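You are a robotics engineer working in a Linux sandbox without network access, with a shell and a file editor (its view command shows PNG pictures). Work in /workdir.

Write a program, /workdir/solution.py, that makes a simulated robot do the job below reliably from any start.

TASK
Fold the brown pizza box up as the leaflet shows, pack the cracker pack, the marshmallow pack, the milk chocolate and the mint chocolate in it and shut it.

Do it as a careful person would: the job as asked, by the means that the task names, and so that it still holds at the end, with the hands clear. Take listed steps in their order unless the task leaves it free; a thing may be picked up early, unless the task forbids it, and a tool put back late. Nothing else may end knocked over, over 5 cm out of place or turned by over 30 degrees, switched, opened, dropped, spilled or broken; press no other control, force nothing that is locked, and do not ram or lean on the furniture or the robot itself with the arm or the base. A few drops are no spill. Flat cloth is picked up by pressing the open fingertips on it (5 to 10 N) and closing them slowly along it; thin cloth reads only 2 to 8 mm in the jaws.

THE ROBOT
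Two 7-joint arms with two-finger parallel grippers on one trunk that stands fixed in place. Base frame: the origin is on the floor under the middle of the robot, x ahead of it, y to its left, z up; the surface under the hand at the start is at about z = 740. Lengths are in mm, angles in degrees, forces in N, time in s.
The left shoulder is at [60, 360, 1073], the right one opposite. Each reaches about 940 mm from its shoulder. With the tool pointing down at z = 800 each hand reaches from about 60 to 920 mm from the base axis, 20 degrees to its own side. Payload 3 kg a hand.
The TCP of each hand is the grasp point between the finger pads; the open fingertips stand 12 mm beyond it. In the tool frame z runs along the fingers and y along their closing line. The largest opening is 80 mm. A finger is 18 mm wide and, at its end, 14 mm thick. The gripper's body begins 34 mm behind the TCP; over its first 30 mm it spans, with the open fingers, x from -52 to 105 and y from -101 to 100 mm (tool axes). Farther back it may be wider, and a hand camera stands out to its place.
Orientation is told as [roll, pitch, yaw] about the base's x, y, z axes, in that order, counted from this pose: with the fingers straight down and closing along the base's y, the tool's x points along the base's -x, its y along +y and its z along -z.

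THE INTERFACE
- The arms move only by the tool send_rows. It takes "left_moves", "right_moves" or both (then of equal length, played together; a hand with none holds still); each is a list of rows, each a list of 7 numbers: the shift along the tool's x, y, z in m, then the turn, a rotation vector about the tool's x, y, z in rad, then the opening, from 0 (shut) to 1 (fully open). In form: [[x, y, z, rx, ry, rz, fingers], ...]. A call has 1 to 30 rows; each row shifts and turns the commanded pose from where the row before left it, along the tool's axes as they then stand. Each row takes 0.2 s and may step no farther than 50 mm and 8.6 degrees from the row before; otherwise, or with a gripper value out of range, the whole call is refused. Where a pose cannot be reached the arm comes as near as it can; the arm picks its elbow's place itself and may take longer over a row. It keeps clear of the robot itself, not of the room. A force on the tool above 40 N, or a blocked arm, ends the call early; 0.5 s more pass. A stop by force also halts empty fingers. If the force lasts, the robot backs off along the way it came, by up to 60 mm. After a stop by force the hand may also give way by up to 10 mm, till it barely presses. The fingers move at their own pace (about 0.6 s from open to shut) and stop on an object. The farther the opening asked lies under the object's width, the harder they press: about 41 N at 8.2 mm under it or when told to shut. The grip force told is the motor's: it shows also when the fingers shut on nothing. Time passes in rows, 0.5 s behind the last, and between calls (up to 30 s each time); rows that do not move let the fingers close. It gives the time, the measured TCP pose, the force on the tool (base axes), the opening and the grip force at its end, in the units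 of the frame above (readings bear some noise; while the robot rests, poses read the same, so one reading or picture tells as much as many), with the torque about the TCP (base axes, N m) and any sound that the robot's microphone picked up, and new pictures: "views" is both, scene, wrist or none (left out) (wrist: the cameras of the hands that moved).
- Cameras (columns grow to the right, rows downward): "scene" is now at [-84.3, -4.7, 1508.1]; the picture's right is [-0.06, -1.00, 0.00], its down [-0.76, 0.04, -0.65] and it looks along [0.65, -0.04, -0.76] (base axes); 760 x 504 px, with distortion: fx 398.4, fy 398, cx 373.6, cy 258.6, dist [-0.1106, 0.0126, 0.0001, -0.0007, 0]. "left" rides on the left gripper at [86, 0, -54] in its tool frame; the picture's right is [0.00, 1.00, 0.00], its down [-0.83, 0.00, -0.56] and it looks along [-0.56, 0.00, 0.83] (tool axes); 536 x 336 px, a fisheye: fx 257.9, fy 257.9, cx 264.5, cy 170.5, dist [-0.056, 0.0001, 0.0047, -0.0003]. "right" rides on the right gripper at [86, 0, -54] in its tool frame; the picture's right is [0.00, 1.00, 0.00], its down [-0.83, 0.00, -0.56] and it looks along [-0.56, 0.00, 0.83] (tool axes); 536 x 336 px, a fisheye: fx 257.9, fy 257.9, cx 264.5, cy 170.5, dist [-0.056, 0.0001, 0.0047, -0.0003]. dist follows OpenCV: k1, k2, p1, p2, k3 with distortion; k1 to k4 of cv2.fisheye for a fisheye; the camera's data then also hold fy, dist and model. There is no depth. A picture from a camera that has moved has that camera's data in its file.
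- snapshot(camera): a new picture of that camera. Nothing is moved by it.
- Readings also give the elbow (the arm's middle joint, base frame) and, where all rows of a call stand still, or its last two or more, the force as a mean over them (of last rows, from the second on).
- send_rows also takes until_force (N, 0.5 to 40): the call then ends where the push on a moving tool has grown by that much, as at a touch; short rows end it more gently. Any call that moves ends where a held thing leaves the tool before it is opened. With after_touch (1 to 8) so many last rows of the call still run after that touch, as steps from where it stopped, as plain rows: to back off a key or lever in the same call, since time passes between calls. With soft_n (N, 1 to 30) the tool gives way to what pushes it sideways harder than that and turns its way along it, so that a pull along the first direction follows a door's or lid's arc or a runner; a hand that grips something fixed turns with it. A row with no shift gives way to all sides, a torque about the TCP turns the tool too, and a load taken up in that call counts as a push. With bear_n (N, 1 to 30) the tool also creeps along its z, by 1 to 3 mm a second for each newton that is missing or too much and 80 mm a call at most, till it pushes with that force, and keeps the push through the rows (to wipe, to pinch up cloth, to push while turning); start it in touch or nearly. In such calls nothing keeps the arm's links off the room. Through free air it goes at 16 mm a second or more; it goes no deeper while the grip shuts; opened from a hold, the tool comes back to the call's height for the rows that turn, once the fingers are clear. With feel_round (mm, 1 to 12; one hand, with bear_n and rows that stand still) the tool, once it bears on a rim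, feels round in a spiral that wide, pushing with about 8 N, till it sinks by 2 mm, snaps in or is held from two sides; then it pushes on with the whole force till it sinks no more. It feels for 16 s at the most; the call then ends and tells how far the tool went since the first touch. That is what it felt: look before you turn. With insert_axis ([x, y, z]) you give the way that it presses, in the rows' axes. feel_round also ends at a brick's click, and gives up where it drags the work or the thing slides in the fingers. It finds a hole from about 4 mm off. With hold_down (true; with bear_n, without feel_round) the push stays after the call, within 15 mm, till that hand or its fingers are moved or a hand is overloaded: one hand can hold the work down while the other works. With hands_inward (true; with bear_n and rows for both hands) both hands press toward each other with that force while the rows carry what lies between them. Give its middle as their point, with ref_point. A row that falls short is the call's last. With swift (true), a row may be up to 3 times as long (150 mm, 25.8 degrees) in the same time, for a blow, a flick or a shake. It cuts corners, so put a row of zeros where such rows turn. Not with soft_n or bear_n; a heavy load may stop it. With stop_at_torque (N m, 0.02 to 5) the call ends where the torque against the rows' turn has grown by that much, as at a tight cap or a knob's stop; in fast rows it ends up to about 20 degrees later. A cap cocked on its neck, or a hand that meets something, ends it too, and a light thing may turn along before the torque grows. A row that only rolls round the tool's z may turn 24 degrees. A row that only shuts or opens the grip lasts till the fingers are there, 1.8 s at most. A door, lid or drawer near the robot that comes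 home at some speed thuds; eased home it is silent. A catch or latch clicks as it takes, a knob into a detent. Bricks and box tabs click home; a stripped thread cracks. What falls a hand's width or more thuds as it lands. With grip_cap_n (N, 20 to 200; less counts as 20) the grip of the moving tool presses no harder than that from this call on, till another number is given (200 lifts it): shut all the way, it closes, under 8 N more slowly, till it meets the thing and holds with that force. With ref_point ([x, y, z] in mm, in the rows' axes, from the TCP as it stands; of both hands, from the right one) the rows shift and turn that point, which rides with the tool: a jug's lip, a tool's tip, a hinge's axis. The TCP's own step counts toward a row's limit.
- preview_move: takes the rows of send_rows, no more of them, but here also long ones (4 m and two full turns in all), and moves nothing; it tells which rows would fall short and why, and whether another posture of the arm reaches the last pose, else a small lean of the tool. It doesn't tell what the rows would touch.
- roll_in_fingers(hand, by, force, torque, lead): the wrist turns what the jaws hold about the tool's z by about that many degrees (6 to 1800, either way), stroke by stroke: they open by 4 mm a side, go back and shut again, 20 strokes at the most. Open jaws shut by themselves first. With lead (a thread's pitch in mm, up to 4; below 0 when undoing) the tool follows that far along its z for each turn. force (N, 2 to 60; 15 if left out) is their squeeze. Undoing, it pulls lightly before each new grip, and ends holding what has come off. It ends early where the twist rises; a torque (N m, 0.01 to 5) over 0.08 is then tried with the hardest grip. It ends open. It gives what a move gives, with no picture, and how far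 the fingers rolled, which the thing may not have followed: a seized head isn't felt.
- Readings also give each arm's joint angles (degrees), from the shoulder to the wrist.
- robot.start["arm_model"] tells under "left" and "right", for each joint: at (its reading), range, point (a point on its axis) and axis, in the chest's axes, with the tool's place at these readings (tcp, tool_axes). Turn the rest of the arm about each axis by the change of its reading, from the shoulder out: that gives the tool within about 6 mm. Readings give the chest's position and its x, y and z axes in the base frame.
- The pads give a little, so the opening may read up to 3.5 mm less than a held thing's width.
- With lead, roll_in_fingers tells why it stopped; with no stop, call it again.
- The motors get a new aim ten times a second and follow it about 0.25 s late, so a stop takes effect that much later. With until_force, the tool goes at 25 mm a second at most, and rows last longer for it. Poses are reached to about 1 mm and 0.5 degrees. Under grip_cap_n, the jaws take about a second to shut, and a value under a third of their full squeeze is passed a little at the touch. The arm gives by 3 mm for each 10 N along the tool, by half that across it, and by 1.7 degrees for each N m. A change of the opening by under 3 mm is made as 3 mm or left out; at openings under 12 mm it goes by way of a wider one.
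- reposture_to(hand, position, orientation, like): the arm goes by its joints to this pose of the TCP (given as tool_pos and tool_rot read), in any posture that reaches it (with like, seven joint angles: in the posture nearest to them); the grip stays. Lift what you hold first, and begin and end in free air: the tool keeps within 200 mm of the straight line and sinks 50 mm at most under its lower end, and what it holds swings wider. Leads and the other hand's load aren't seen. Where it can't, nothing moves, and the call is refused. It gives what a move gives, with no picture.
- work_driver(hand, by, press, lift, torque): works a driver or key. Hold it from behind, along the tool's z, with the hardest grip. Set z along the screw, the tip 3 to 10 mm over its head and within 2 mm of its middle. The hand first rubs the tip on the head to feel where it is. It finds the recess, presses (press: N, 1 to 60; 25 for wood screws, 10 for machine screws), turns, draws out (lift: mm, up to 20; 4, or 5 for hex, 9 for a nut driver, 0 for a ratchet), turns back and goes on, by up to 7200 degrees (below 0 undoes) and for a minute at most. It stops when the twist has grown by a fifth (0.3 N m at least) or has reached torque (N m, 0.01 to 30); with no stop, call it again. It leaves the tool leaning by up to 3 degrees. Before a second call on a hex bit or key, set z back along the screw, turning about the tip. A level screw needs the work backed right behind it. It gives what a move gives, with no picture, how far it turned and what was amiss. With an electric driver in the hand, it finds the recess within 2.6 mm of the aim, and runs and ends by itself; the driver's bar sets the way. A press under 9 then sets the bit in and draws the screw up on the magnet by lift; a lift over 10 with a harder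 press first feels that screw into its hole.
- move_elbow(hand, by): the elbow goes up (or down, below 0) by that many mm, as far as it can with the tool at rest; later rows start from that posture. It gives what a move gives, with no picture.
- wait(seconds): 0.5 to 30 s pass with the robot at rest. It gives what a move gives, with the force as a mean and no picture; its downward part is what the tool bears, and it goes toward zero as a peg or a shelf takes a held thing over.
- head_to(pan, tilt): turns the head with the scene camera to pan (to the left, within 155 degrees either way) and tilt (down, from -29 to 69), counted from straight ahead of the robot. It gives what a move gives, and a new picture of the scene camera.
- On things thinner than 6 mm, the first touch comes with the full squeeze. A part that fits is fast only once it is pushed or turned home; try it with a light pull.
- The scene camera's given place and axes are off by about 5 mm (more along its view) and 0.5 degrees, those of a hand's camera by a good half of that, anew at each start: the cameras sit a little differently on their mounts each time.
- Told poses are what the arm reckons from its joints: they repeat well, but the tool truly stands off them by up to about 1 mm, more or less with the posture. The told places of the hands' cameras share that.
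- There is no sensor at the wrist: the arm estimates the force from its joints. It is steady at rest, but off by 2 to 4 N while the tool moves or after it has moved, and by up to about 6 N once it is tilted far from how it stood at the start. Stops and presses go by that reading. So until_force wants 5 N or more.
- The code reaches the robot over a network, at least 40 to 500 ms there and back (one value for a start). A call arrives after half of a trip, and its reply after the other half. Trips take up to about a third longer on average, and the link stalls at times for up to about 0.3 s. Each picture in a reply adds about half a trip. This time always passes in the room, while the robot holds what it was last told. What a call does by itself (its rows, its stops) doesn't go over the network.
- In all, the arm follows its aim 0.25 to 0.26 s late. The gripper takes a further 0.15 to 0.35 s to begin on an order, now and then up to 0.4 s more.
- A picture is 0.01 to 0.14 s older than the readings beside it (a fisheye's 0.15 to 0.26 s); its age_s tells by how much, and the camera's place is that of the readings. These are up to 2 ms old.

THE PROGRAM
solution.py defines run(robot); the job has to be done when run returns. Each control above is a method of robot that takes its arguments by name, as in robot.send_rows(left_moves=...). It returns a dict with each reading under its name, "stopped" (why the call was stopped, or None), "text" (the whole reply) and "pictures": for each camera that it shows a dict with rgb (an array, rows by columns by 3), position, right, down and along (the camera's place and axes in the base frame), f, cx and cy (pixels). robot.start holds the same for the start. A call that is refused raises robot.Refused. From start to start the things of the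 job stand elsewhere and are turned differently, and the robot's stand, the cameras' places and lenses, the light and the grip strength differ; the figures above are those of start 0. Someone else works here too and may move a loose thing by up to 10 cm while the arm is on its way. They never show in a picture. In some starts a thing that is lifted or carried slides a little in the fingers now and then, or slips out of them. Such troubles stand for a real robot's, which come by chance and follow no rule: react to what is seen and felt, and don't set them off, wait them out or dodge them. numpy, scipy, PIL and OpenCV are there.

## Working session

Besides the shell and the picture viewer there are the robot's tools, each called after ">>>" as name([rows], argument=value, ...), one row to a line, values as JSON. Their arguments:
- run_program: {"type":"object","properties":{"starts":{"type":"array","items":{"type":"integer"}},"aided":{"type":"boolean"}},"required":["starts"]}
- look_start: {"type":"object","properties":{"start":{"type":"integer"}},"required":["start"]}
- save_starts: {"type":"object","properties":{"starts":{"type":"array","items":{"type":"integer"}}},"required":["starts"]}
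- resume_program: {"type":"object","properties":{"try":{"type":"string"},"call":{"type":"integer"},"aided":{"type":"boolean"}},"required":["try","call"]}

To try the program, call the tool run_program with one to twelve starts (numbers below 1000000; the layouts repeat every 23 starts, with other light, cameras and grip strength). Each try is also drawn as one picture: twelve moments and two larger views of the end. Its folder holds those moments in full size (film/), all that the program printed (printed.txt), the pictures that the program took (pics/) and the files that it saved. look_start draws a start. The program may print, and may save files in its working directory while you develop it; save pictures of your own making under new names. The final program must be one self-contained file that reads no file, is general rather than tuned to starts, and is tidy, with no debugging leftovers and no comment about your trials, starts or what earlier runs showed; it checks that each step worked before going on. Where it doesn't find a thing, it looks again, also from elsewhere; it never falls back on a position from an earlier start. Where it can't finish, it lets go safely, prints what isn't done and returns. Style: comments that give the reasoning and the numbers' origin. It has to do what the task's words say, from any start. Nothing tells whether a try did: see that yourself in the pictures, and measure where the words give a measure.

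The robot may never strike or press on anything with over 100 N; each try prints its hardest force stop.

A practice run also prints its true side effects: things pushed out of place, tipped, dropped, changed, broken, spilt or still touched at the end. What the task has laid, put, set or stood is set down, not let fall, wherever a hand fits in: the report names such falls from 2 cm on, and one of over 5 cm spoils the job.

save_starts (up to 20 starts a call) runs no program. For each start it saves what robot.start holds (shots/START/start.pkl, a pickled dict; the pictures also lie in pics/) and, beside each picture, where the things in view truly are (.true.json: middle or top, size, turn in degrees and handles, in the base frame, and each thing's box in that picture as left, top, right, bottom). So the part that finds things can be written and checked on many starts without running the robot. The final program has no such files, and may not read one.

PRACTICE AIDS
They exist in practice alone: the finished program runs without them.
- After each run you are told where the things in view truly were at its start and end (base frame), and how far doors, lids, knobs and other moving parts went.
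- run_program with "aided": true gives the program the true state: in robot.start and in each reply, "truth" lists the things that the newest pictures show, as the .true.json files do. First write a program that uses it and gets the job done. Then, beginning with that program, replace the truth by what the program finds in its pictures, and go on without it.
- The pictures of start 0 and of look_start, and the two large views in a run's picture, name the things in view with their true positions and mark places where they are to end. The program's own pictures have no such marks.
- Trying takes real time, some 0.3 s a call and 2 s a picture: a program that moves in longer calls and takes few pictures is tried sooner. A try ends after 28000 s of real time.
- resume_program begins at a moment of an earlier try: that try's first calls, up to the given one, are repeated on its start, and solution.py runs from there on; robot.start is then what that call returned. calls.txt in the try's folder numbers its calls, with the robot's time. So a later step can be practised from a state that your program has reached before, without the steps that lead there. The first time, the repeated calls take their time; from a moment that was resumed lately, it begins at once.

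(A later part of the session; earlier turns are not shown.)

```bash
cd /workdir && wc -l dev/p*.py && cat dev/p0.py dev/p1.py
```

```text
    73 dev/p0.py
   299 dev/p1.py
   271 dev/p1_old.py
   100 dev/p1b.py
   149 dev/p2.py
   207 dev/p3.py
   675 dev/p4.py
   675 dev/p4_047.py
  2449 total
"""Folds a flat pizza box blank, packs four packs into it and shuts it.

Lengths are in mm, angles in degrees, forces in N.  The "box frame" has its origin on the table under
the middle of the box's floor, x to the box's right, y toward the lid and z up.
"""
import functools
import itertools
import math
import re
from collections import namedtuple

import cv2
import numpy as np
from scipy.optimize import least_squares
from scipy.spatial import ConvexHull
from scipy.spatial.transform import Rotation

X, Y, Z = np.eye(3)
HANDS = ('left', 'right')
SIDE = {'left': -1, 'right': 1}     # sign of the box's x on which each hand works
TABLE_Z = 740
Pose = namedtuple('Pose', 'p R opening')        # of a hand: its TCP, its axes and its jaws


class Trouble(Exception):
    """A step did not come out as it should."""


def vec(*values):
    return np.array(values, float)


def unit(v):
    return v / np.linalg.norm(v, axis=-1, keepdims=True)


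def sin(deg):
    return np.sin(np.radians(deg))


def cos(deg):
    return np.cos(np.radians(deg))


def turn(axis, deg):
    return Rotation.from_rotvec(axis * math.radians(deg)).as_matrix()


def wrap(deg, period=360):
    return (deg + period / 2) % period - period / 2


class Frame:
    """An upright frame on the table: its origin and the direction of its x axis."""

    def __init__(self, x, y, z, yaw):
        self.origin, self.yaw, self.axes = vec(x, y, z), yaw, turn(Z, yaw)

    def out(self, points):
        return self.origin + np.asarray(points, float) @ self.axes.T

    def into(self, points):
        return (np.asarray(points, float) - self.origin) @ self.axes

    def pose(self, pose):
        return Pose(self.out(pose.p), self.axes @ pose.R, pose.opening)

    def moved(self, dx, dy, dyaw):
        return Frame(*self.out((dx, dy, 0)), self.yaw + dyaw)

    def toward(self, other, share):
        return Frame(*self.origin + share * (other.origin - self.origin), self.yaw + share * wrap(other.yaw - self.yaw))


# ---------------------------------------------------------------------------------------------------
# The blank.  All figures were measured on rectified pictures of it.  The card is 3 mm thick and folds
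# about its middle plane.
# ---------------------------------------------------------------------------------------------------
HALF = 1.5
FLOOR_X, FLOOR_Y, WALL = 79, 84, 47.5
TIP_Y = -184                        # free edge of the inner wall, between its two tabs
BACK, LID, LID_X, RIM = 49, 159, 74.5, 40     # back wall, lid length and half width, wings' and flap's width
LID_Y, FLAP_Y = FLOOR_Y + BACK, FLOOR_Y + BACK + LID


def both_sides(half):
    return half + [(-x, y) for x, y in half[::-1]]


def make_panels():
    """name: (kind of fold, parent, point on the crease, direction away from the parent, convex outline)"""
    panels = {
        'floor': (None, None, (0, 0), Y, both_sides([(79, -84), (79, 84)])),
        'front': ('front', 'floor', (0, -84), -Y, both_sides([(79.5, -131.5), (79.5, -84)])),
        'top': ('top', 'front', (0, -131.5), -Y, both_sides([(77, -138.5), (77, -131.5)])),
        'inner': ('inner', 'top', (0, -138.5), -Y, both_sides([(75, TIP_Y), (75, -138.5)])),
        'back': ('back', 'floor', (0, 84), Y, both_sides([(79.5, 84), (79.5, LID_Y)])),
        'lid': ('lid', 'back', (0, LID_Y), Y, both_sides([(LID_X, LID_Y), (LID_X, FLAP_Y)])),
        'flap': ('flap', 'lid', (0, FLAP_Y), Y, both_sides([(69, FLAP_Y), (58, FLAP_Y + RIM)]))}
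    wing = [(7, 0), (9, 10), (17, 20), (30, 31), (51, 40), (137, 40), (152, 0)]
    for hand, k in SIDE.items():
        def mirrored(outline):
            return [(k * x, y) for x, y in outline]
        side = hand + ' side'
        panels[side] = (side, 'floor', (k * 79, 0), k * X, mirrored([(79, -81), (126.5, -81), (126.5, 81), (79, 81)]))
        for end, e, y in ((' front ear', -1, -81), (' back ear', 1, 81)):
            panels[hand + end] = (hand + end, side, (0, y), e * Y, mirrored(
                [(82, y), (125, y), (125, e * 119 - 1), (116, e * 138.5 - 1), (82, e * 138.5 - 1)]))
        panels[hand + ' tab'] = (None, 'inner', (0, 0), Y, mirrored([(26, -187), (60, -187), (60, TIP_Y), (26, TIP_Y)]))
        panels[hand + ' wing'] = (hand + ' wing', 'lid', (k * LID_X, 0), k * X,
                                  mirrored([(LID_X + r, LID_Y + d) for d, r in wing]))
    return panels


PANELS = make_panels()
# Creases show as dark lines while both their panels lie flat: (the outer panel, from, to).
CREASES = [('front', (-72, -84), (72, -84)), ('back', (-72, 84), (72, 84)), ('lid', (-68, LID_Y), (68, LID_Y)),
           ('flap', (-62, FLAP_Y), (62, FLAP_Y))]
CREASES += [(hand + part, (k * x, y0), (k * x, y1)) for hand, k in SIDE.items()
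            for part, x, y0, y1 in ((' side', FLOOR_X, -72, 76), (' wing', LID_X, 150, 278))]


def fold_up(folds):
    """Where each panel's flat coordinates lie in the box frame, as (R, t), for these crease angles."""
    places = {}
    for name, (_, parent, point, away, _) in PANELS.items():
        R, t = places.get(parent, (np.eye(3), HALF * Z))
        Q, point = turn(np.cross(away, Z), folds.get(name, 0)), vec(*point, 0)
        places[name] = R @ Q, t + R @ (point - Q @ point)
    return places


def spaced(a, b, step=6):
    """Points along the line from a to b, clear of its ends, and its direction."""
    a, b = np.array(a, float), np.array(b, float)
    n = int(np.linalg.norm(b - a) / step)
    return [(a + (b - a) * (i + 1) / (n + 1), unit(b - a)) for i in range(n)]


def make_marks():
    """Sample points on both faces' edges of every panel, and on the creases."""
    marks = []
    for index, panel in enumerate(PANELS.values()):
        outline = panel[4]
        for a, b in zip(outline, outline[1:] + outline[:1]):
            marks += [(index, p, d, False) for z in (-HALF, HALF) for p, d in spaced((*a, z), (*b, z))]
    for name, a, b in CREASES:
        marks += [(list(PANELS).index(name), p, d, True) for p, d in spaced((*a, HALF), (*b, HALF))]
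    return [np.array(column) for column in zip(*marks)]


MARK_PANEL, MARK_POINT, MARK_ALONG, MARK_CREASE = make_marks()


def mark_places(places, which=slice(None), shift=0.0):
    R, t = (np.array(part)[MARK_PANEL[which]] for part in zip(*places.values()))
    return np.einsum('nij,nj->ni', R, MARK_POINT[which] + shift * MARK_ALONG[which]) + t


def shadow(eye, points, z=0.0):
    """Where the rays from the eye through the points meet the level z."""
    return eye + (points - eye) * ((z - eye[2]) / (points[..., 2:] - eye[2]))


def faces_seen(eye, places, spots):
    """What the eye (box frame) sees before these spots on the table: how far that face of the card looks up
    (its normal's z), and the height at which it is met, which is negative for the bare table."""
    upward, top = np.zeros(spots.shape[:-1]), np.full(spots.shape[:-1], -9.0)
    for (R, t), panel in zip(places.values(), PANELS.values()):
        corners = np.array([(x, y, z) for x, y in panel[4] for z in (-HALF, HALF)]) @ R.T + t
        hull = ConvexHull(shadow(eye, corners)[:, :2]).equations
        hit = np.nonzero((spots[..., :2] @ hull[:, :2].T < -hull[:, 2]).all(-1))
        facing = (eye - t) @ R[:, 2]
        height = eye[2] * (1 - facing / ((eye - spots[hit]) @ R[:, 2] + 1e-9))
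        height = height.clip(corners[:, 2].min(), corners[:, 2].max())
        upward[hit] = np.where(height > top[hit], R[2, 2] * np.sign(facing), upward[hit])
        top[hit] = np.maximum(height, top[hit])
    return upward, top


def visible_marks(eye, places):
    """The marks to be seen from the eye.  Card that faces up is bright and steep card is dark, so these are the rim
    of what shows bright, and the creases in it.  Gives their numbers, their shadows and their outward normals there."""
    spots = shadow(eye, mark_places(places))
    normals = np.cross(unit(shadow(eye, mark_places(places, shift=1.0)) - spots + 1e-9 * X), Z)
    upward, top = faces_seen(eye, places, spots + vec(-6, -3.5, -1, 1, 3.5, 6)[:, None, None] * normals)
    bright = upward > cos(60)
    flip = bright[4]
    normals[flip] *= -1
    inner, outer = np.where(flip, bright[3:5], bright[1:3]), np.where(flip, bright[:3], bright[3:])
    rim = inner.all(0) & ~outer.any(0) & ~MARK_CREASE
    crease = MARK_CREASE & ((upward > cos(5)) & (top < 4)).all(0)
    which = np.flatnonzero(rim | crease)
    return which, spots[which], normals[which]


# ---------------------------------------------------------------------------------------------------
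# Pictures
# ---------------------------------------------------------------------------------------------------
class View:
    """A picture with its camera.  mount corrects the told place: a shift (mm) and a turn (degrees)."""

    def __init__(self, name, picture, mount):
        self.name, self.picture = name, picture
        self.told_axes = Rotation.from_matrix(np.array([picture[k] for k in ('right', 'down', 'along')]).T).as_matrix()
        self.remount(mount)
        self.logs = np.log(cv2.GaussianBlur(np.asarray(picture['rgb'], np.float32), (0, 0), 0.7) + 4)
        r, g, b = np.moveaxis(self.logs, 2, 0)
        # Card is lighter and yellower than wood.  Green set against this mix of red and blue stays the
        # same in shade and under glare; its weight makes hue and lightness count about alike.
        self.card = g + 4 * (g - 0.65 * r - 0.35 * b)
        self.light = (r + g) / 2
        # The hands, the leaflet and glare are far less brown than wood and card: they count as unseen.
        brown = cv2.GaussianBlur(r - b, (0, 0), 1.2)
        self.card[brown < np.percentile(brown, 75) - 0.5] = math.nan

    def remount(self, mount):
        self.eye = np.array(self.picture['position']) + self.told_axes @ mount[:3]
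        self.axes = self.told_axes @ Rotation.from_rotvec(np.radians(mount[3:])).as_matrix()

    def project(self, points):
        x, y, z = np.moveaxis((points - self.eye) @ self.axes, -1, 0)
        c, k = self.picture, self.picture['dist']
        if c['model'] == 'fisheye':
            r = np.hypot(x, y) + 1e-9
            t = np.arctan2(r, z)
            s = t * np.polyval([k[3], k[2], k[1], k[0], 1], t * t) / r
            u, v, seen = x * s, y * s, t < 1.02      # the picture's round rim lies at about 1.05 rad
        else:
            a, b = x / np.maximum(z, 1), y / np.maximum(z, 1)
            r2 = a * a + b * b
            s = np.polyval([k[4], k[1], k[0], 1], r2)
            u = a * s + 2 * k[2] * a * b + k[3] * (r2 + 2 * a * a)
            v = b * s + k[2] * (r2 + 2 * b * b) + 2 * k[3] * a * b
            seen = r2 < 2
        return np.where(seen[..., None], np.stack([c['f'] * u + c['cx'], c['fy'] * v + c['cy']], -1), -9.0)

    def sample(self, image, points):
        """The image's values at a 2-D array of points; NaN outside the picture."""
        uv = self.project(points).astype(np.float32)
        if not uv.size:
            return np.zeros(uv.shape[:2])
        return cv2.remap(image, uv[..., 0], uv[..., 1], cv2.INTER_LINEAR, borderValue=(math.nan,) * 4)


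def grid(frame, xs, ys, z=0.0):
    x, y = np.meshgrid(xs, ys)
    return frame.out(np.stack([x, y, np.full(x.shape, float(z))], -1))


def slopes(image, blur, soft):
    """The image's gradient, scaled so that any edge well above soft counts about 1."""
    image = cv2.GaussianBlur(image, (0, 0), blur)
    g = np.nan_to_num(np.stack(np.gradient(image)[::-1], -1))
    return (g / (np.linalg.norm(g, axis=-1, keepdims=True) + soft)).astype(np.float32)


def search_box(views, frame, folds, reach, turns):
    """The frame within reach of the given one at which the box's outline best follows the edges in the views."""
    cell, radius = 3, 130                       # mm per cell; cells to the farthest point of the outline
    span = np.arange(-radius - reach // cell, radius + reach // cell + 1) * cell
    maps = [slopes(v.sample(v.card, grid(frame, span, span)), 1.2, 0.04) for v in views]
    outlines = [visible_marks(frame.into(v.eye), fold_up(folds)) for v in views]
    best = -1, frame
    for angle in turns:
        score = 0
        for edges, (which, spots, normals) in zip(maps, outlines):
            keep, R = ~MARK_CREASE[which], turn(Z, angle)
            u, v = (np.round(spots[keep] @ R.T / cell).astype(int)[:, :2] + radius).clip(0, 2 * radius).T
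            pattern = np.zeros((2 * radius + 1, 2 * radius + 1, 2), np.float32)
            pattern[v, u] = -(normals[keep] @ R.T)[:, :2] / keep.sum()
            score = score + cv2.matchTemplate(edges, pattern, cv2.TM_CCORR) / len(views)
        row, column = np.unravel_index(score.argmax(), score.shape)
        if score.max() > best[0]:
            best = score.max(), frame.moved(span[column + radius], span[row + radius], angle)
    return best[1]


def find_edges(view, frame, folds, reach):
    """Looks across each visible mark, up to reach mm either way, for the card's edge or the crease's line."""
    which, spots, normals = visible_marks(frame.into(view.eye), fold_up(folds))
    step, arm = 0.5, 5                          # an edge is compared 2.5 mm to either side, a line 4 mm
    offsets = np.arange(-reach - 8 * step, reach + 8.5 * step, step)
    across = spots[:, None] + offsets[None, :, None] * normals[:, None]
    strips = [frame.out(across + side * np.cross(normals, Z)[:, None]) for side in (-2, 0, 2)]
    card, light = (np.mean([view.sample(image, s) for s in strips], 0) for image in (view.card, view.light))
    n = len(offsets)

    def at(profile, shift):
        return profile[:, 8 + shift:n - 8 + shift]

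    edge = sum(at(card, -k) - at(card, k) for k in range(1, arm + 1)) / arm
    line = (at(light, -8) + at(light, 8)) / 2 - (at(light, -2) + at(light, 0) + at(light, 2)) / 3
    # Scaled by the least contrast that stands out from the grain of wood and card.
    strength = np.where(MARK_CREASE[which, None], line / 0.025, edge / 0.15)
    inside = np.isfinite(strength).all(1)
    strength = np.nan_to_num(strength)
    peak = strength.argmax(1).clip(1, strength.shape[1] - 2)
    a, b, c = (strength[np.arange(len(peak)), peak + k] for k in (-1, 0, 1))
    found = inside & (b > 1) & (b >= a) & (b >= c)
    offset = offsets[8 + peak] + step * (a - c) / (2 * (a - 2 * b + c) - 1e-9)
    # The card's cut face is darker than its top, so a lower edge shows 0.5 mm too far in, an upper one too far out.
    offset -= np.where(MARK_CREASE[which], 0, MARK_POINT[which, 2] / 3)
    points = frame.out(spots + offset[:, None] * normals)[found]
    normals = normals[found] @ frame.axes.T
    pixels = np.linalg.norm(view.project(points + normals) - view.project(points), axis=1)
    return dict(which=which[found], rays=(points - view.eye) @ view.axes, normals=normals,
                weight=pixels.clip(0, 1.2), offset=offset[found], expected=which[inside])


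def fit_box(views, frame, folds, free=(), mounts=None, reach=7):
    """Fits the box's place, the crease angles named in free and, if given, the cameras' mounts to the views.
    Gives the frame, the folds, and for each panel how many marks were met and how many were in view."""
    folds, names = dict(folds), list(mounts or ())
    mount_error = vec(3, 3, 3, 0.3, 0.3, 0.3)       # of a hand's camera, by the robot's data sheet

    def unpack(p):
        for i, name in enumerate(names):
            mounts[name] = p[3 + len(free) + 6 * i:][:6].copy()
        for view in views:
            if view.name in names:
                view.remount(mounts[view.name])
        return frame.moved(*p[:3]), {**folds, **dict(zip(free, p[3:]))}

    def misses(p):
        place, angles = unpack(p)
        places, z = fold_up(angles), frame.origin[2]
        return [e['weight'] * np.sum(e['normals'] * (shadow(v.eye, place.out(mark_places(places, e['which'])), z)
                                                     - shadow(v.eye, v.eye + e['rays'] @ v.axes.T, z)), 1)
                for v, e in zip(views, edges)]

    def residuals(p):
        # The weak pull toward the last values keeps what the views do not show from running off.
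        return np.concatenate(misses(p) + [0.02 * (p - start)] + [mounts[n] / mount_error for n in names])

    for width in (reach, reach / 2 + 1, 3, 2.5):
        edges = [find_edges(view, frame, folds, width) for view in views]
        start = np.concatenate([np.zeros(3), [folds.get(n, 0) for n in free]] + [mounts[n] for n in names])
        p = least_squares(residuals, start, loss='cauchy', f_scale=width / 5, x_scale='jac', max_nfev=10).x
        met = np.concatenate([e['which'][abs(miss) < 1.2] for e, miss in zip(edges, misses(p))])
        frame, folds = unpack(p)
    counts = [np.bincount(MARK_PANEL[marks], minlength=len(PANELS))
              for marks in (met, np.concatenate([e['expected'] for e in edges]))]
    return frame, folds, dict(zip(PANELS, zip(*counts)))


def share_met(counts, names=PANELS):
    met, expected = np.sum([counts[name] for name in names], 0)
    return met / max(expected, 8)



def measure_fold(views, frame, folds, name, angles):
    """The one of these angles of a crease at which the edges that swing with it are met best, and how well (0 to 1).
    Seen edge on, they lie on the crease itself, where any raised panel has an edge; so such marks do not count."""
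    _, parent, point, away, _ = PANELS[name]
    swings = np.linalg.norm(mark_places(fold_up({name: 60})) - mark_places(fold_up({})), axis=1) > 12
    R, t = fold_up(folds)[parent]
    crease = (vec(*point, 0) + np.outer((0, 10), np.cross(away, Z))) @ R.T + t

    def score(angle):
        met, expected, tried = 0, 10, {**folds, name: angle}          # a few marks may be met by chance
        for view in views:
            edges, eye = find_edges(view, frame, tried, 3), frame.into(view.eye)
            a, b = shadow(eye, crease)
            counts = swings & (abs(np.cross(shadow(eye, mark_places(fold_up(tried))) - a, unit(b - a))[:, 2]) > 8)
            met += counts[edges['which']] @ (1 - (edges['offset'] / 3) ** 2)
            expected += counts[edges['expected']].sum()
        return met / expected

    scores = [score(angle) for angle in angles]
    return angles[np.argmax(scores)], max(scores), -np.array(scores)
```

```bash
cd /workdir && cat dev/p1b.py dev/p2.py
```

```text
def card_colour(view, frame):
    """The card's log colour in this camera, which takes out its colour cast."""
    logs = view.sample(view.logs, grid(frame, np.arange(-70, 71, 5), np.arange(-120, 280, 5), 2 * HALF))
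    return np.nanmedian(logs.reshape(-1, 3), axis=0)


# Length, width and height, measured on the pictures.
PACKS = {'cracker pack': (105, 55, 22), 'marshmallow pack': (75, 52, 24),
         'milk chocolate': (70, 30, 16), 'mint chocolate': (70, 30, 16)}


def pack_mask(name, logs):
    """Where log colours, taken against the card's, are the pack's.  Each bound lies halfway between the
    pack's colour and the nearest of wood, card, paper and glare."""
    r, g, b = np.moveaxis(logs, 2, 0)
    red, yellow = r - g, g - b
    if name == 'cracker pack':
        return (red < -0.28) & (yellow < -0.42)
    if name == 'marshmallow pack':
        return (red - yellow > 0.3) & (red > -0.04) & (yellow < -0.12) & (r > np.nanmedian(r) - 0.7)
    if name == 'mint chocolate':
        return (red < -0.25) & (yellow - red > 0.2)
    # Wood in deep shade has the orange pack's hue, but is dark.
    return (yellow + 0.55 * (r - np.nanmedian(r)) > 0.42) & (red > 0.08) & (yellow > 0.1)


def find_pack(view, card, name, around, reach, cell=1.0):
    """The frame (x along its length) of the pack that lies on the level of around, within reach; else None."""
    length, width, height = PACKS[name]
    span = np.arange(-reach, reach + cell, cell)
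    points = grid(around, span, span, height)
    logs = view.sample(view.logs, points) - card
    if not np.isfinite(logs).any():
        return None
    mask = cv2.morphologyEx(pack_mask(name, logs).astype(np.uint8), cv2.MORPH_OPEN, np.ones((2, 2), np.uint8))
    size = int(9 / cell) | 1                    # bridges the lettering
    mask = cv2.morphologyEx(mask, cv2.MORPH_CLOSE, cv2.getStructuringElement(cv2.MORPH_ELLIPSE, (size, size)))
    best = 1, None
    for contour in cv2.findContours(mask, cv2.RETR_EXTERNAL, cv2.CHAIN_APPROX_NONE)[0]:
        if cv2.contourArea(cv2.convexHull(contour)) * cell ** 2 < 0.6 * length * width:
            continue
        rim = points[contour[:, 0, 1], contour[:, 0, 0]] - around.axes @ vec(cell / 2, cell / 2, 0)
        _, _, angle = cv2.minAreaRect(rim[:, :2].astype(np.float32))
        for yaw in (angle, angle + 90):
            frame = Frame(*rim.mean(0)[:2], around.origin[2], yaw)
            local, eye = frame.into(rim)[:, :2], frame.into(view.eye)
            low, high, size = local.min(0), local.max(0), vec(length, width)
            # The sides that face the camera may show in the mask; the far edges are the top's own.
            near = np.where(eye[:2] < low, low, np.where(eye[:2] > high, high, eye[:2])) - eye[:2]
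            sides = abs(near) * height / eye[2]
            extra = high - low + cell - size
            misfit = np.max(np.maximum(-extra, extra - sides) / (4 + 2 * cell + 0.05 * size))
            middle = (low + high) / 2 + np.sign(near) * extra.clip(0, sides) / 2
            if misfit < best[0]:
                best = misfit, frame.moved(*middle, 0)
    return best[1]


def find_table(view, frame):
    """The corner of the table near the flat blank, as a frame whose x and y run along its edges."""
    cell, half, piece = 2, 220, 10
    span = np.arange(-half, half + 1) * cell
    points = grid(frame, span, span)
    blank = np.zeros(points.shape[:2], np.uint8)
    for panel in PANELS.values():
        cv2.fillConvexPoly(blank, np.round(np.array(panel[4]) / cell + half).astype(np.int32), 1)
    # The top differs from floor and wall now in lightness, now only in hue.
    logs = view.sample(view.logs, points) - card_colour(view, frame)
    image = logs @ np.array([(0.5, 3), (0.5, -3), (0, 0)], np.float32)
    # Left out: the blank, the packs with their shadows, and the robot's own stand, which reaches to x = 160.
    packs = np.any([pack_mask(name, logs) for name in PACKS], 0).astype(np.uint8)
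    packs = cv2.dilate(cv2.erode(packs, np.ones((4, 4), np.uint8)), np.ones((25, 25), np.uint8))
    image[(cv2.dilate(blank, np.ones((7, 7), np.uint8)) + packs > 0) | (points[..., 0] < 190)] = math.nan

    def steps(angle):
        """The contrast at each step along rays, 20 mm wide, that run in this direction."""
        warp = cv2.getRotationMatrix2D((half, half), angle, 1)
        turned = cv2.warpAffine(image, warp, blank.shape, borderValue=(math.nan,) * 4)[:-1]
        change = np.pad(turned[:, 4:] - turned[:, :-4], ((0, 0), (2, 2), (0, 0)))
        return np.linalg.norm(change.reshape(-1, piece, 2 * half + 1, 2).mean(1), axis=-1).clip(0, 0.4)

    def corner(angle):
        """The top is smooth, so its edge is the first line, 80 to 340 mm out, that two thirds of the rays on
        it cross.  The wood's grain stays below the bound."""
        rays, offsets = (steps(angle), steps(angle + 90)[::-1]), [40, 40]
        for k in (0, 1, 0, 1):
            on_top = rays[k][:(half + offsets[1 - k]) // piece, half + 40:half + 170]
            count = np.isfinite(on_top).sum(0)
            profile = np.where(count >= 8, np.sort(on_top, 0)[count // 3, np.arange(len(count))], 0)
            first = np.argmax(profile > 0.1)
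            if profile[first] <= 0.1:
                return None
            offsets[k] = 40 + first + profile[first:first + 4].argmax()
        return frame.moved(0, 0, angle).moved(offsets[0] * cell, offsets[1] * cell, 180)

    # All long lines in sight, of the top, its frame and the floor's boards, run along the table's edges.
    angle = max(np.arange(0, 90, 1.0), key=lambda a: sum(np.sum(np.nansum(steps(a + b), 0) ** 3) for b in (0, 90)))
    corners = [c for c in map(corner, angle + np.arange(0, 360, 90)) if c]
    return min(corners, key=lambda c: c.origin[0], default=None)


# ---------------------------------------------------------------------------------------------------
# The arms
# ---------------------------------------------------------------------------------------------------
TIP = 12                            # the fingertips stand this far beyond the TCP
FINGER_X, FINGER_Y = 9, 14          # half a finger's width, and its thickness at the tip
DOWN = np.diag([-1.0, 1.0, -1.0])   # the tool's axes at the orientation [0, 0, 0]
SHOULDER = {hand: vec(60, -360 * k, 1073) for hand, k in SIDE.items()}
# From the arm model: upper arm and forearm span 719 mm, the wrist's middle lies 210 mm behind the TCP and
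# 88 mm beside the tool's axis, and joint 7 turns from -209 to 119.
STRETCH = 705


class Slip(Trouble):
    """What the jaws held has left them."""


def hand_at(tip, along, camera, opening=0):
    """The pose with the middle of the fingertips at tip, the fingers along a direction and the camera to a side."""
    z = unit(along)
    x = unit(camera - z * (z @ camera))
    return Pose(np.asarray(tip, float) - TIP * z, np.array([x, np.cross(z, x), z]).T, opening)


def corner_at(point, outward, lean=0, camera=1):
    """Shut fingers whose lower edge is at the point, ready to push against outward.  The hand leans outward by
    lean; its camera is on the outer side (1) or the inner one (-1)."""
    across = outward * cos(lean) - Z * sin(lean)
    return hand_at(point + FINGER_X * across, -Z * cos(lean) - outward * sin(lean), camera * across)


def raised(pose, up):
    return pose._replace(p=pose.p + up * Z)


def drawn_back(pose, distance):
    return pose._replace(p=pose.p - distance * pose.R[:, 2])


def reach_of(hand, pose):
    """How far the arm has to span for the pose (p may be many points), and about where its joint 7 then stands."""
    x, y, z = np.moveaxis((SHOULDER[hand] - pose.p) @ pose.R, -1, 0)
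    twist = wrap(45 - SIDE[hand] * np.degrees(np.arctan2(y, x)), 360) - 45
    beyond, radius = twist - np.clip(twist, -203, 113), np.hypot(x, y)
    return np.sqrt((z + 210) ** 2 + radius ** 2 + 88 ** 2 - 2 * 88 * radius * cos(beyond)), twist


class Arms:
    """Moves the hands through poses in the base frame.  Keeps the commanded poses, from which rows count."""

    def __init__(self, robot):
        self.robot, self.reply, self.carrying = robot, robot.start, False
        self.aim = {hand: self.measured(hand) for hand in HANDS}

    def measured(self, hand):
        R = Rotation.from_euler('xyz', self.reply[hand + '_tool_rot'], degrees=True).as_matrix() @ DOWN
        return Pose(vec(*self.reply[hand + '_tool_pos']), R, self.opening(hand))

    def opening(self, hand):
        return self.reply[hand + '_opening']

    def force(self, hand):
        return vec(*self.reply[hand + '_contact_force'])

    def wait(self, seconds):
        self.reply = self.robot.wait(seconds=seconds)

    def take_measured(self, hand):
        self.aim[hand] = self.measured(hand)._replace(opening=self.aim[hand].opening)

    def reposture(self, hand, pose, elbow_out=True):
        """Goes to a pose in free air, in a set posture: rows alone let the posture drift.  With the elbows out
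        and low, both hands can work close together.  Says whether the robot could do it."""
        span, twist = reach_of(hand, pose)
        x, y, _ = pose.p - SHOULDER[hand]
        bearing, elbow = SIDE[hand] * math.degrees(math.atan2(y, x)), min(250 - span / 4, 150)
        like = ([bearing - 80, 35, 88, elbow, -42, 55, twist + 30] if elbow_out else
                [bearing, span / 4 - 112, 0, elbow, 0, 50, twist])
        rpy = Rotation.from_matrix(pose.R @ DOWN).as_euler('xyz', degrees=True)
        try:
            self.reply = self.robot.reposture_to(hand=hand, position=pose.p.tolist(), orientation=rpy.tolist(),
                                                 like=[float(angle) for angle in like])
        except self.robot.Refused:
            return False
        self.take_measured(hand)
        return not self.reply['stopped']

    def track(self, paths, step=40, rows=1):
        """Cuts straight moves through the poses into rows of at most step mm and 8 degrees, alike for both hands."""
        tracks, last = {hand: [] for hand in paths}, self.aim
        for poses in zip(*paths.values()):
            goals = dict(zip(paths, poses))
            shifts = {h: goal.p - last[h].p for h, goal in goals.items()}
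            turns = {h: Rotation.from_matrix(last[h].R.T @ goal.R) for h, goal in goals.items()}
            n = math.ceil(max(rows, *(np.linalg.norm(s) / step for s in shifts.values()),
                              *(math.degrees(t.magnitude()) / 8 for t in turns.values())) - 1e-6)
            for h, goal in goals.items():
                tracks[h] += [Pose(last[h].p + shifts[h] * k / n,
                                   last[h].R @ Rotation.from_rotvec(turns[h].as_rotvec() * k / n).as_matrix(),
                                   goal.opening) for k in range(1, n + 1)]
            last = goals
        return tracks

    def send(self, tracks, **options):
        """One call.  Gives the number of the row in which it was stopped, or 0."""
        for hand, track in tracks.items():
            options[hand + '_moves'] = [
                [*(a.R.T @ (b.p - a.p) / 1000).tolist(), *Rotation.from_matrix(a.R.T @ b.R).as_rotvec().tolist(),
                 float(np.clip(b.opening / 80, 0, 1))] for a, b in zip([self.aim[hand]] + track, track)]
        self.reply = self.robot.send_rows(**options)
        self.aim.update({hand: track[-1] for hand, track in tracks.items()})
        stopped = self.reply['stopped']
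        for hand in HANDS:
            if stopped or hand + ' hand out of reach' in self.reply['text']:
                self.take_measured(hand)
        # Card that snaps over between the jaws stops the robot in the same way, but is no loss.
        if stopped and 'held thing' in stopped and self.carrying:
            raise Slip(stopped)
        row = re.search(r'row (\d+)', stopped or '')
        return int(row[1]) if row else int(bool(stopped))

    def move(self, paths, step=40, rows=1, **options):
        """Moves the hands through their lists of poses.  A brief peak of force stops the robot and makes both
        hands give way; they then rejoin their paths a little before that row.  A third stop is a real obstacle."""
        tracks, stops = self.track(paths, step, rows), 0
        goals = {hand: track[-1] for hand, track in tracks.items()}
        while any(tracks.values()):
            before = dict(self.aim)
            row = self.send({hand: track[:30] for hand, track in tracks.items()}, **options)
            if row:
                stops += 1
                if stops == 3:
                    raise Trouble(self.reply['stopped'])
                length = len(max(tracks.values(), key=len))
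                tracks = {h: ([before[h]] + tracks.get(h, [before[h]] * length))[max(row - 3, 0):] for h in HANDS}
                rejoin = self.track({hand: track[:1] for hand, track in tracks.items()}, step=6)
                tracks = {hand: rejoin[hand] + track[1:] for hand, track in tracks.items()}
            else:
                rest = {hand: track[30:] for hand, track in tracks.items()}
                tracks = self.track(rest, 45)
        if any(np.linalg.norm(self.aim[hand].p - goal.p) > 1 for hand, goal in goals.items()):
            self.send({hand: track[:30] for hand, track in self.track({h: [g] for h, g in goals.items()}, step).items()})
            if any(np.linalg.norm(self.aim[hand].p - goal.p) > 8 for hand, goal in goals.items()):
                raise Trouble('a pose is out of reach')

    def lower(self, hand, pose, force):
        """Goes to the pose unless it meets this force on the way.  Says whether it got there."""
        return not self.send(self.track({hand: [pose]}, step=5), until_force=force)
```

```bash
cd /workdir && cat dev/p3.py
```

```text
# ---------------------------------------------------------------------------------------------------
# Room on the table.  The table's frame has its origin at the near corner, x toward the back and y to the left.
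# ---------------------------------------------------------------------------------------------------
DEPTH = 530                         # the leaflet stands at the back of the table, 575 mm from the front edge
Grasp = namedtuple('Grasp', 'hand pose width plain')        # the pose is told in the pack's frame


def on_table(table, points):
    """How far the points lie inside the table's edges."""
    return table.into(points)[..., :2].min(-1)


def block(frame, half_width, front, back, height):
    return frame.moved(0, (front + back) / 2, 0), (2 * half_width, back - front, height)


def standing_box(frame):
    """What stands up of the box once its walls, wings and flap are folded."""
    return [block(frame, 82, -87, 87, 51), block(frame, 78, 87, FLAP_Y + 30, 42)]


def clearance(points, blocks):
    """The distance of each point from the nearest block: (the frame under its middle, its size)."""
    gaps = [np.linalg.norm((abs(frame.into(points)) - vec(*size) / (2, 2, 1)).clip(0), axis=-1) for frame, size in blocks]
    return np.min(gaps + [np.full(points.shape[:-1], 100.0)], 0)


def footprint(name):
    length, width, _ = PACKS[name]
    return np.array([(x * length / 2, y * width / 2, 0) for x in np.linspace(-1, 1, 5) for y in (-1, 0, 1)])


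def hand_points(pose):
    """Points on the fingers, which flare to 28 mm, and on the underside of the gripper's body and its camera."""
    fingers = [(x, k * (pose.opening / 2 + y), z) for x in (-FINGER_X, FINGER_X) for k in (-1, 1)
               for y, z in ((0, TIP), (FINGER_Y, TIP), (28, -8))]
    body = [(x, y, z) for x in (-31, 31) for y in range(-100, 101, 25) for z in (-34, -70)]
    return pose.p + np.array(fingers + body + [(-52, 0, -34), (-52, 0, -70), (105, 0, -40)]) @ pose.R.T


@functools.cache
def ways_to_grasp(name):
    """(cost, pose in the pack's frame, width between the jaws), the cheapest first.  A plain grasp, from straight above
    across the middle, costs nothing.  The others lean, take the pack by an end or askew, and so reach 140 mm farther."""
    ways = []
    for quarter, lean, end, skew, tilt in itertools.product(
            range(4), (0, 15, 30, 45, -15, -25), (0, 0.7, 1, -0.7, -1), (0, 12, -12, 25, -25), (0, 10, -10)):
        length, width = PACKS[name][:2][::-1 if quarter % 2 else 1]
        between = width / cos(skew) + 2 * FINGER_X * abs(sin(skew))
        if between > 75 or end * lean < 0:
            continue
        place = Frame(0, 0, 0, 90 * quarter).moved(-end * (length / 2 - 1 - width / 2 * abs(sin(skew))), 0, skew)
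        R = turn(X, tilt) @ turn(Y, -lean) @ np.diag([1.0, -1.0, -1.0])
        # Upright fingertips end a third of the way up the pack; leaning ones keep 4 mm off the table.
        tip = max(PACKS[name][2] / 3, 4 + FINGER_X * abs(sin(lean)) + (between / 2 + 20) * abs(sin(tilt)))
        cost = abs(lean) / 12 + 3 * abs(end) + abs(skew) / 6 + abs(tilt) / 2.5 + max(0, between - 60) / 2.5
        ways.append((cost, place.pose(Pose((tip + TIP * cos(lean)) * Z, R, min(80, between + 18))), width))
    return sorted(ways, key=lambda way: way[0])


def best_grasp(name, pack, blocks):
    """The cheapest grasp that an arm reaches and that keeps the hand off the blocks, with its cost."""
    best = math.inf, None
    for cost, local, width in ways_to_grasp(name):
        if cost > best[0]:
            break
        pose = pack.pose(local)
        for hand in HANDS:
            span, twist = reach_of(hand, pose)
            # The left hand is the one that packs, and its joint 7 stands at -45 to 45 over the box.
            total = cost + 0.8 * max(0, span - STRETCH + 5) + (hand == 'right') + abs(twist) / 500
            if span < 716 and total < best[0] and clearance(hand_points(pose), blocks).min() > 2:
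                best = total, Grasp(hand, local, width, cost == 0 and hand == 'left' and span < STRETCH + 3)
    return best


def free_spot(name, pack, grasp, table, keep_off, others, later):
    """Where to lay the pack: off the blocks keep_off, with room for the hand among the others, and where the left hand
    can take it plainly among the blocks that stand later."""
    shifts = grid(Frame(0, 0, 0, 0), np.arange(300, 850, 8), np.arange(-250, 700, 8)).reshape(-1, 1, 3)
    shifts = shifts[(on_table(table, shifts) > 30)[:, 0] & (table.into(shifts)[:, 0, 0] < DEPTH - 50)]
    plain = ways_to_grasp(name)[0][1]
    best = math.inf, None
    for angle in (0, 30, -30, 60, -60, 90, -90):
        frame = Frame(0, 0, TABLE_Z, pack.yaw + angle)
        outline, held = frame.out(footprint(name)) + shifts, frame.pose(grasp.pose)
        room = np.minimum(clearance(outline, keep_off + others), on_table(table, outline)).min(1)
        hand = np.minimum(clearance(hand_points(held) + shifts, others).min(1),
                          clearance(hand_points(frame.pose(plain)) + shifts, later).min(1))
        span, twist = reach_of(grasp.hand, held._replace(p=held.p + shifts[:, 0]))
        turned = twist - reach_of(grasp.hand, pack.pose(grasp.pose))[1]
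        distance = np.linalg.norm((shifts[:, 0] - SHOULDER['left'])[:, :2], axis=1)
        cost = ((14 - room).clip(0) + (8 - hand).clip(0) - room.clip(0, 35) / 15
                + (span - STRETCH).clip(0) + (420 - span).clip(0) + (abs(twist + 45) - 150).clip(0) + (abs(turned) - 150).clip(0)
                + (distance - 765).clip(0) / 4 + np.linalg.norm((shifts[:, 0] - pack.origin)[:, :2], axis=1) / 120 + abs(angle) / 90)
        if cost.min() < best[0]:
            best = cost.min(), Frame(*shifts[cost.argmin(), 0, :2], TABLE_Z, frame.yaw)
    return best


def place_box(table, poses, supported, overhanging=(), near=None):
    """The box frame at which the arms reach these (hand, pose), the supported points (x, y, margin) lie on the
    table and the overhanging ones beyond it.  Best is square to the robot, a little to the right of its middle."""
    shifts = grid(Frame(0, 0, 0, 0), np.arange(420, 620, 3), np.arange(-280, 140, 3)).reshape(-1, 3)
    best = math.inf, None
    for yaw in np.arange(-125, -84, 5) if near is None else near.yaw + np.arange(-25, 26, 5):
        frame = Frame(0, 0, TABLE_Z, yaw)
        cost = np.linalg.norm(shifts - (480, -115, 0), axis=1) / 50 + abs(yaw + 90) / 4
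        if near is not None:
            cost += np.linalg.norm((shifts - near.origin)[:, :2], axis=1) / 25 + abs(yaw - near.yaw) / 4
        for hand, pose in poses:
            pose = frame.pose(pose)
            pose = pose._replace(p=pose.p + shifts)
            # Nearer than 360 mm to its own shoulder, an arm swings its wrist inward, toward the other one.
            cost += (reach_of(hand, pose)[0] - STRETCH + 10).clip(0) + (table.into(pose.p)[:, 0] - DEPTH + 30).clip(0)
            cost += (360 - np.linalg.norm((pose.p - SHOULDER[hand])[:, :2], axis=1)).clip(0)
        for sign, points in ((1, supported), (-1, overhanging)):
            for x, y, margin in points:
                cost += (margin - sign * on_table(table, frame.out((x, y, 0)) + shifts)).clip(0)
        if cost.min() < best[0]:
            best = cost.min(), Frame(*shifts[cost.argmin(), :2], TABLE_Z, yaw)
    return best[1]


def apart(a, b, lever=200):
    """How far two frames are apart, with their turn counted at this distance."""
    return np.linalg.norm(a.origin - b.origin) + lever * abs(math.radians(wrap(a.yaw - b.yaw)))


def between_frames(a, b, step):
    return [a.toward(b, share) for share in np.linspace(0, 1, int(apart(a, b) / step) + 2)]


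# ---------------------------------------------------------------------------------------------------
# Poses at the box, in the box frame
# ---------------------------------------------------------------------------------------------------
SIDE_Y, WING_Y = 25, 227            # where the fingers push: the flat blank balances at the first


def lookout(hand):
    """High over the hand's own side; its camera then sees the whole box."""
    return hand_at((SIDE[hand] * 130, 40, 220), -Z, SIDE[hand] * X, 80)


def edge_grip(hand, frame, y, tilt):
    """Shut fingers on the table against the side edge of the blank, leaning by tilt toward their shoulder."""
    outward, point = SIDE[hand] * X, vec(SIDE[hand] * (FLOOR_X + WALL), y, 0)
    pose = corner_at(point, outward, -3)
    Q = turn(unit(np.cross(Z, frame.into(SHOULDER[hand]) - point)), tilt)
    pose = Pose(point + Q @ (pose.p - point), Q @ pose.R, 0)
    return raised(pose, -(pose.p + pose.R @ vec(0, 0, TIP))[2] + abs(pose.R[2, :2]) @ (FINGER_X, FINGER_Y))


def edge_grips(frame):
    """The grip on both edges that is nearest to the point of balance and in reach, and its y."""
    for y, tilt in ((SIDE_Y, 0), (SIDE_Y, 6), (-40, 6), (-100, 6), (-100, 12), (-100, 17)):
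        grips = {hand: edge_grip(hand, frame, y, 0) for hand in HANDS}
        for hand in HANDS:
            if reach_of(hand, frame.pose(grips[hand]))[0] > STRETCH - 8:
                grips[hand] = edge_grip(hand, frame, y, tilt)
        if all(reach_of(hand, frame.pose(grip))[0] < STRETCH - 8 for hand, grip in grips.items()):
            break
    return grips, y


def on_lid(back, lid, along, inside=0.0):
    """The point so far along the lid from its crease and so far off its inner side, at these two crease angles."""
    slope = back + lid
    return vec(0, FLOOR_Y + BACK * cos(back) + along * cos(slope) - inside * sin(slope),
               HALF + BACK * sin(back) + along * sin(slope) + inside * cos(slope))


def on_flap(back, lid, flap, along, inside=0.0):
    slope = back + lid + flap
    return on_lid(back, lid, LID) + along * vec(0, cos(slope), sin(slope)) + inside * vec(0, -sin(slope), cos(slope))


def rear_finger_at(point, lean=0):
    """The wide open right hand with the tip of its rear pad at the point; the front finger is lower by lean."""
    return hand_at(point - 40 * vec(0, cos(lean), sin(lean)), vec(0, sin(lean), -cos(lean)), X, 80)


def backstop(x, y, z):
    """The left hand's shut fingers behind the back wall, leaning out of the right hand's way."""
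    return corner_at(vec(x, y + FINGER_X, z), vec(-sin(40), cos(40), 0), 35)


def front_clamp(x=0, z=10, lean=0, opening=30):
    """The left hand astride the finished front wall."""
    return hand_at((x, -80.5, z), -Z * cos(lean) + X * sin(lean), -X, opening)


def plan_places(table):
    """Where the box is to lie for its walls, for its flap, and for packing and shutting."""
    squeezes = [(h, corner_at(vec(SIDE[h] * x, y, 0), SIDE[h] * X, -6)) for h in HANDS for x, y in ((131, SIDE_Y), (119, WING_Y))]
    ears = [(h, hand_at((SIDE[h] * x, y, 31), -Z, SIDE[h] * X)) for h in HANDS for x, y in ((79, -123), (125, -75))]
    # The front wall is lifted from beyond the table's edge, while its crease lies on the table.
    walls = place_box(table, squeezes + ears, [(0, -FLOOR_Y, 20), (-131, SIDE_Y, 10), (131, SIDE_Y, 10)],
                      [(x, TIP_Y + 7, 14) for x in (-FINGER_Y, 0, FINGER_Y)])
    flap = [('right', corner_at(vec(0, FLAP_Y + RIM + 5, 0), Y, -6, -1)), ('left', front_clamp())]
    shut = [('right', hand_at((0, FLAP_Y + 13, 16), -Z, X)), ('right', rear_finger_at(vec(0, -20, 50))),
            ('left', backstop(-25, 100, 32))]
    corners = [(x, -87, 10) for x in (-FLOOR_X, FLOOR_X)]
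    flap_place = place_box(table, flap, [(0, -FLOOR_Y, 5), (0, FLAP_Y + RIM, 30)], near=walls)
    return walls, flap_place, place_box(table, shut, corners, near=flap_place)
```

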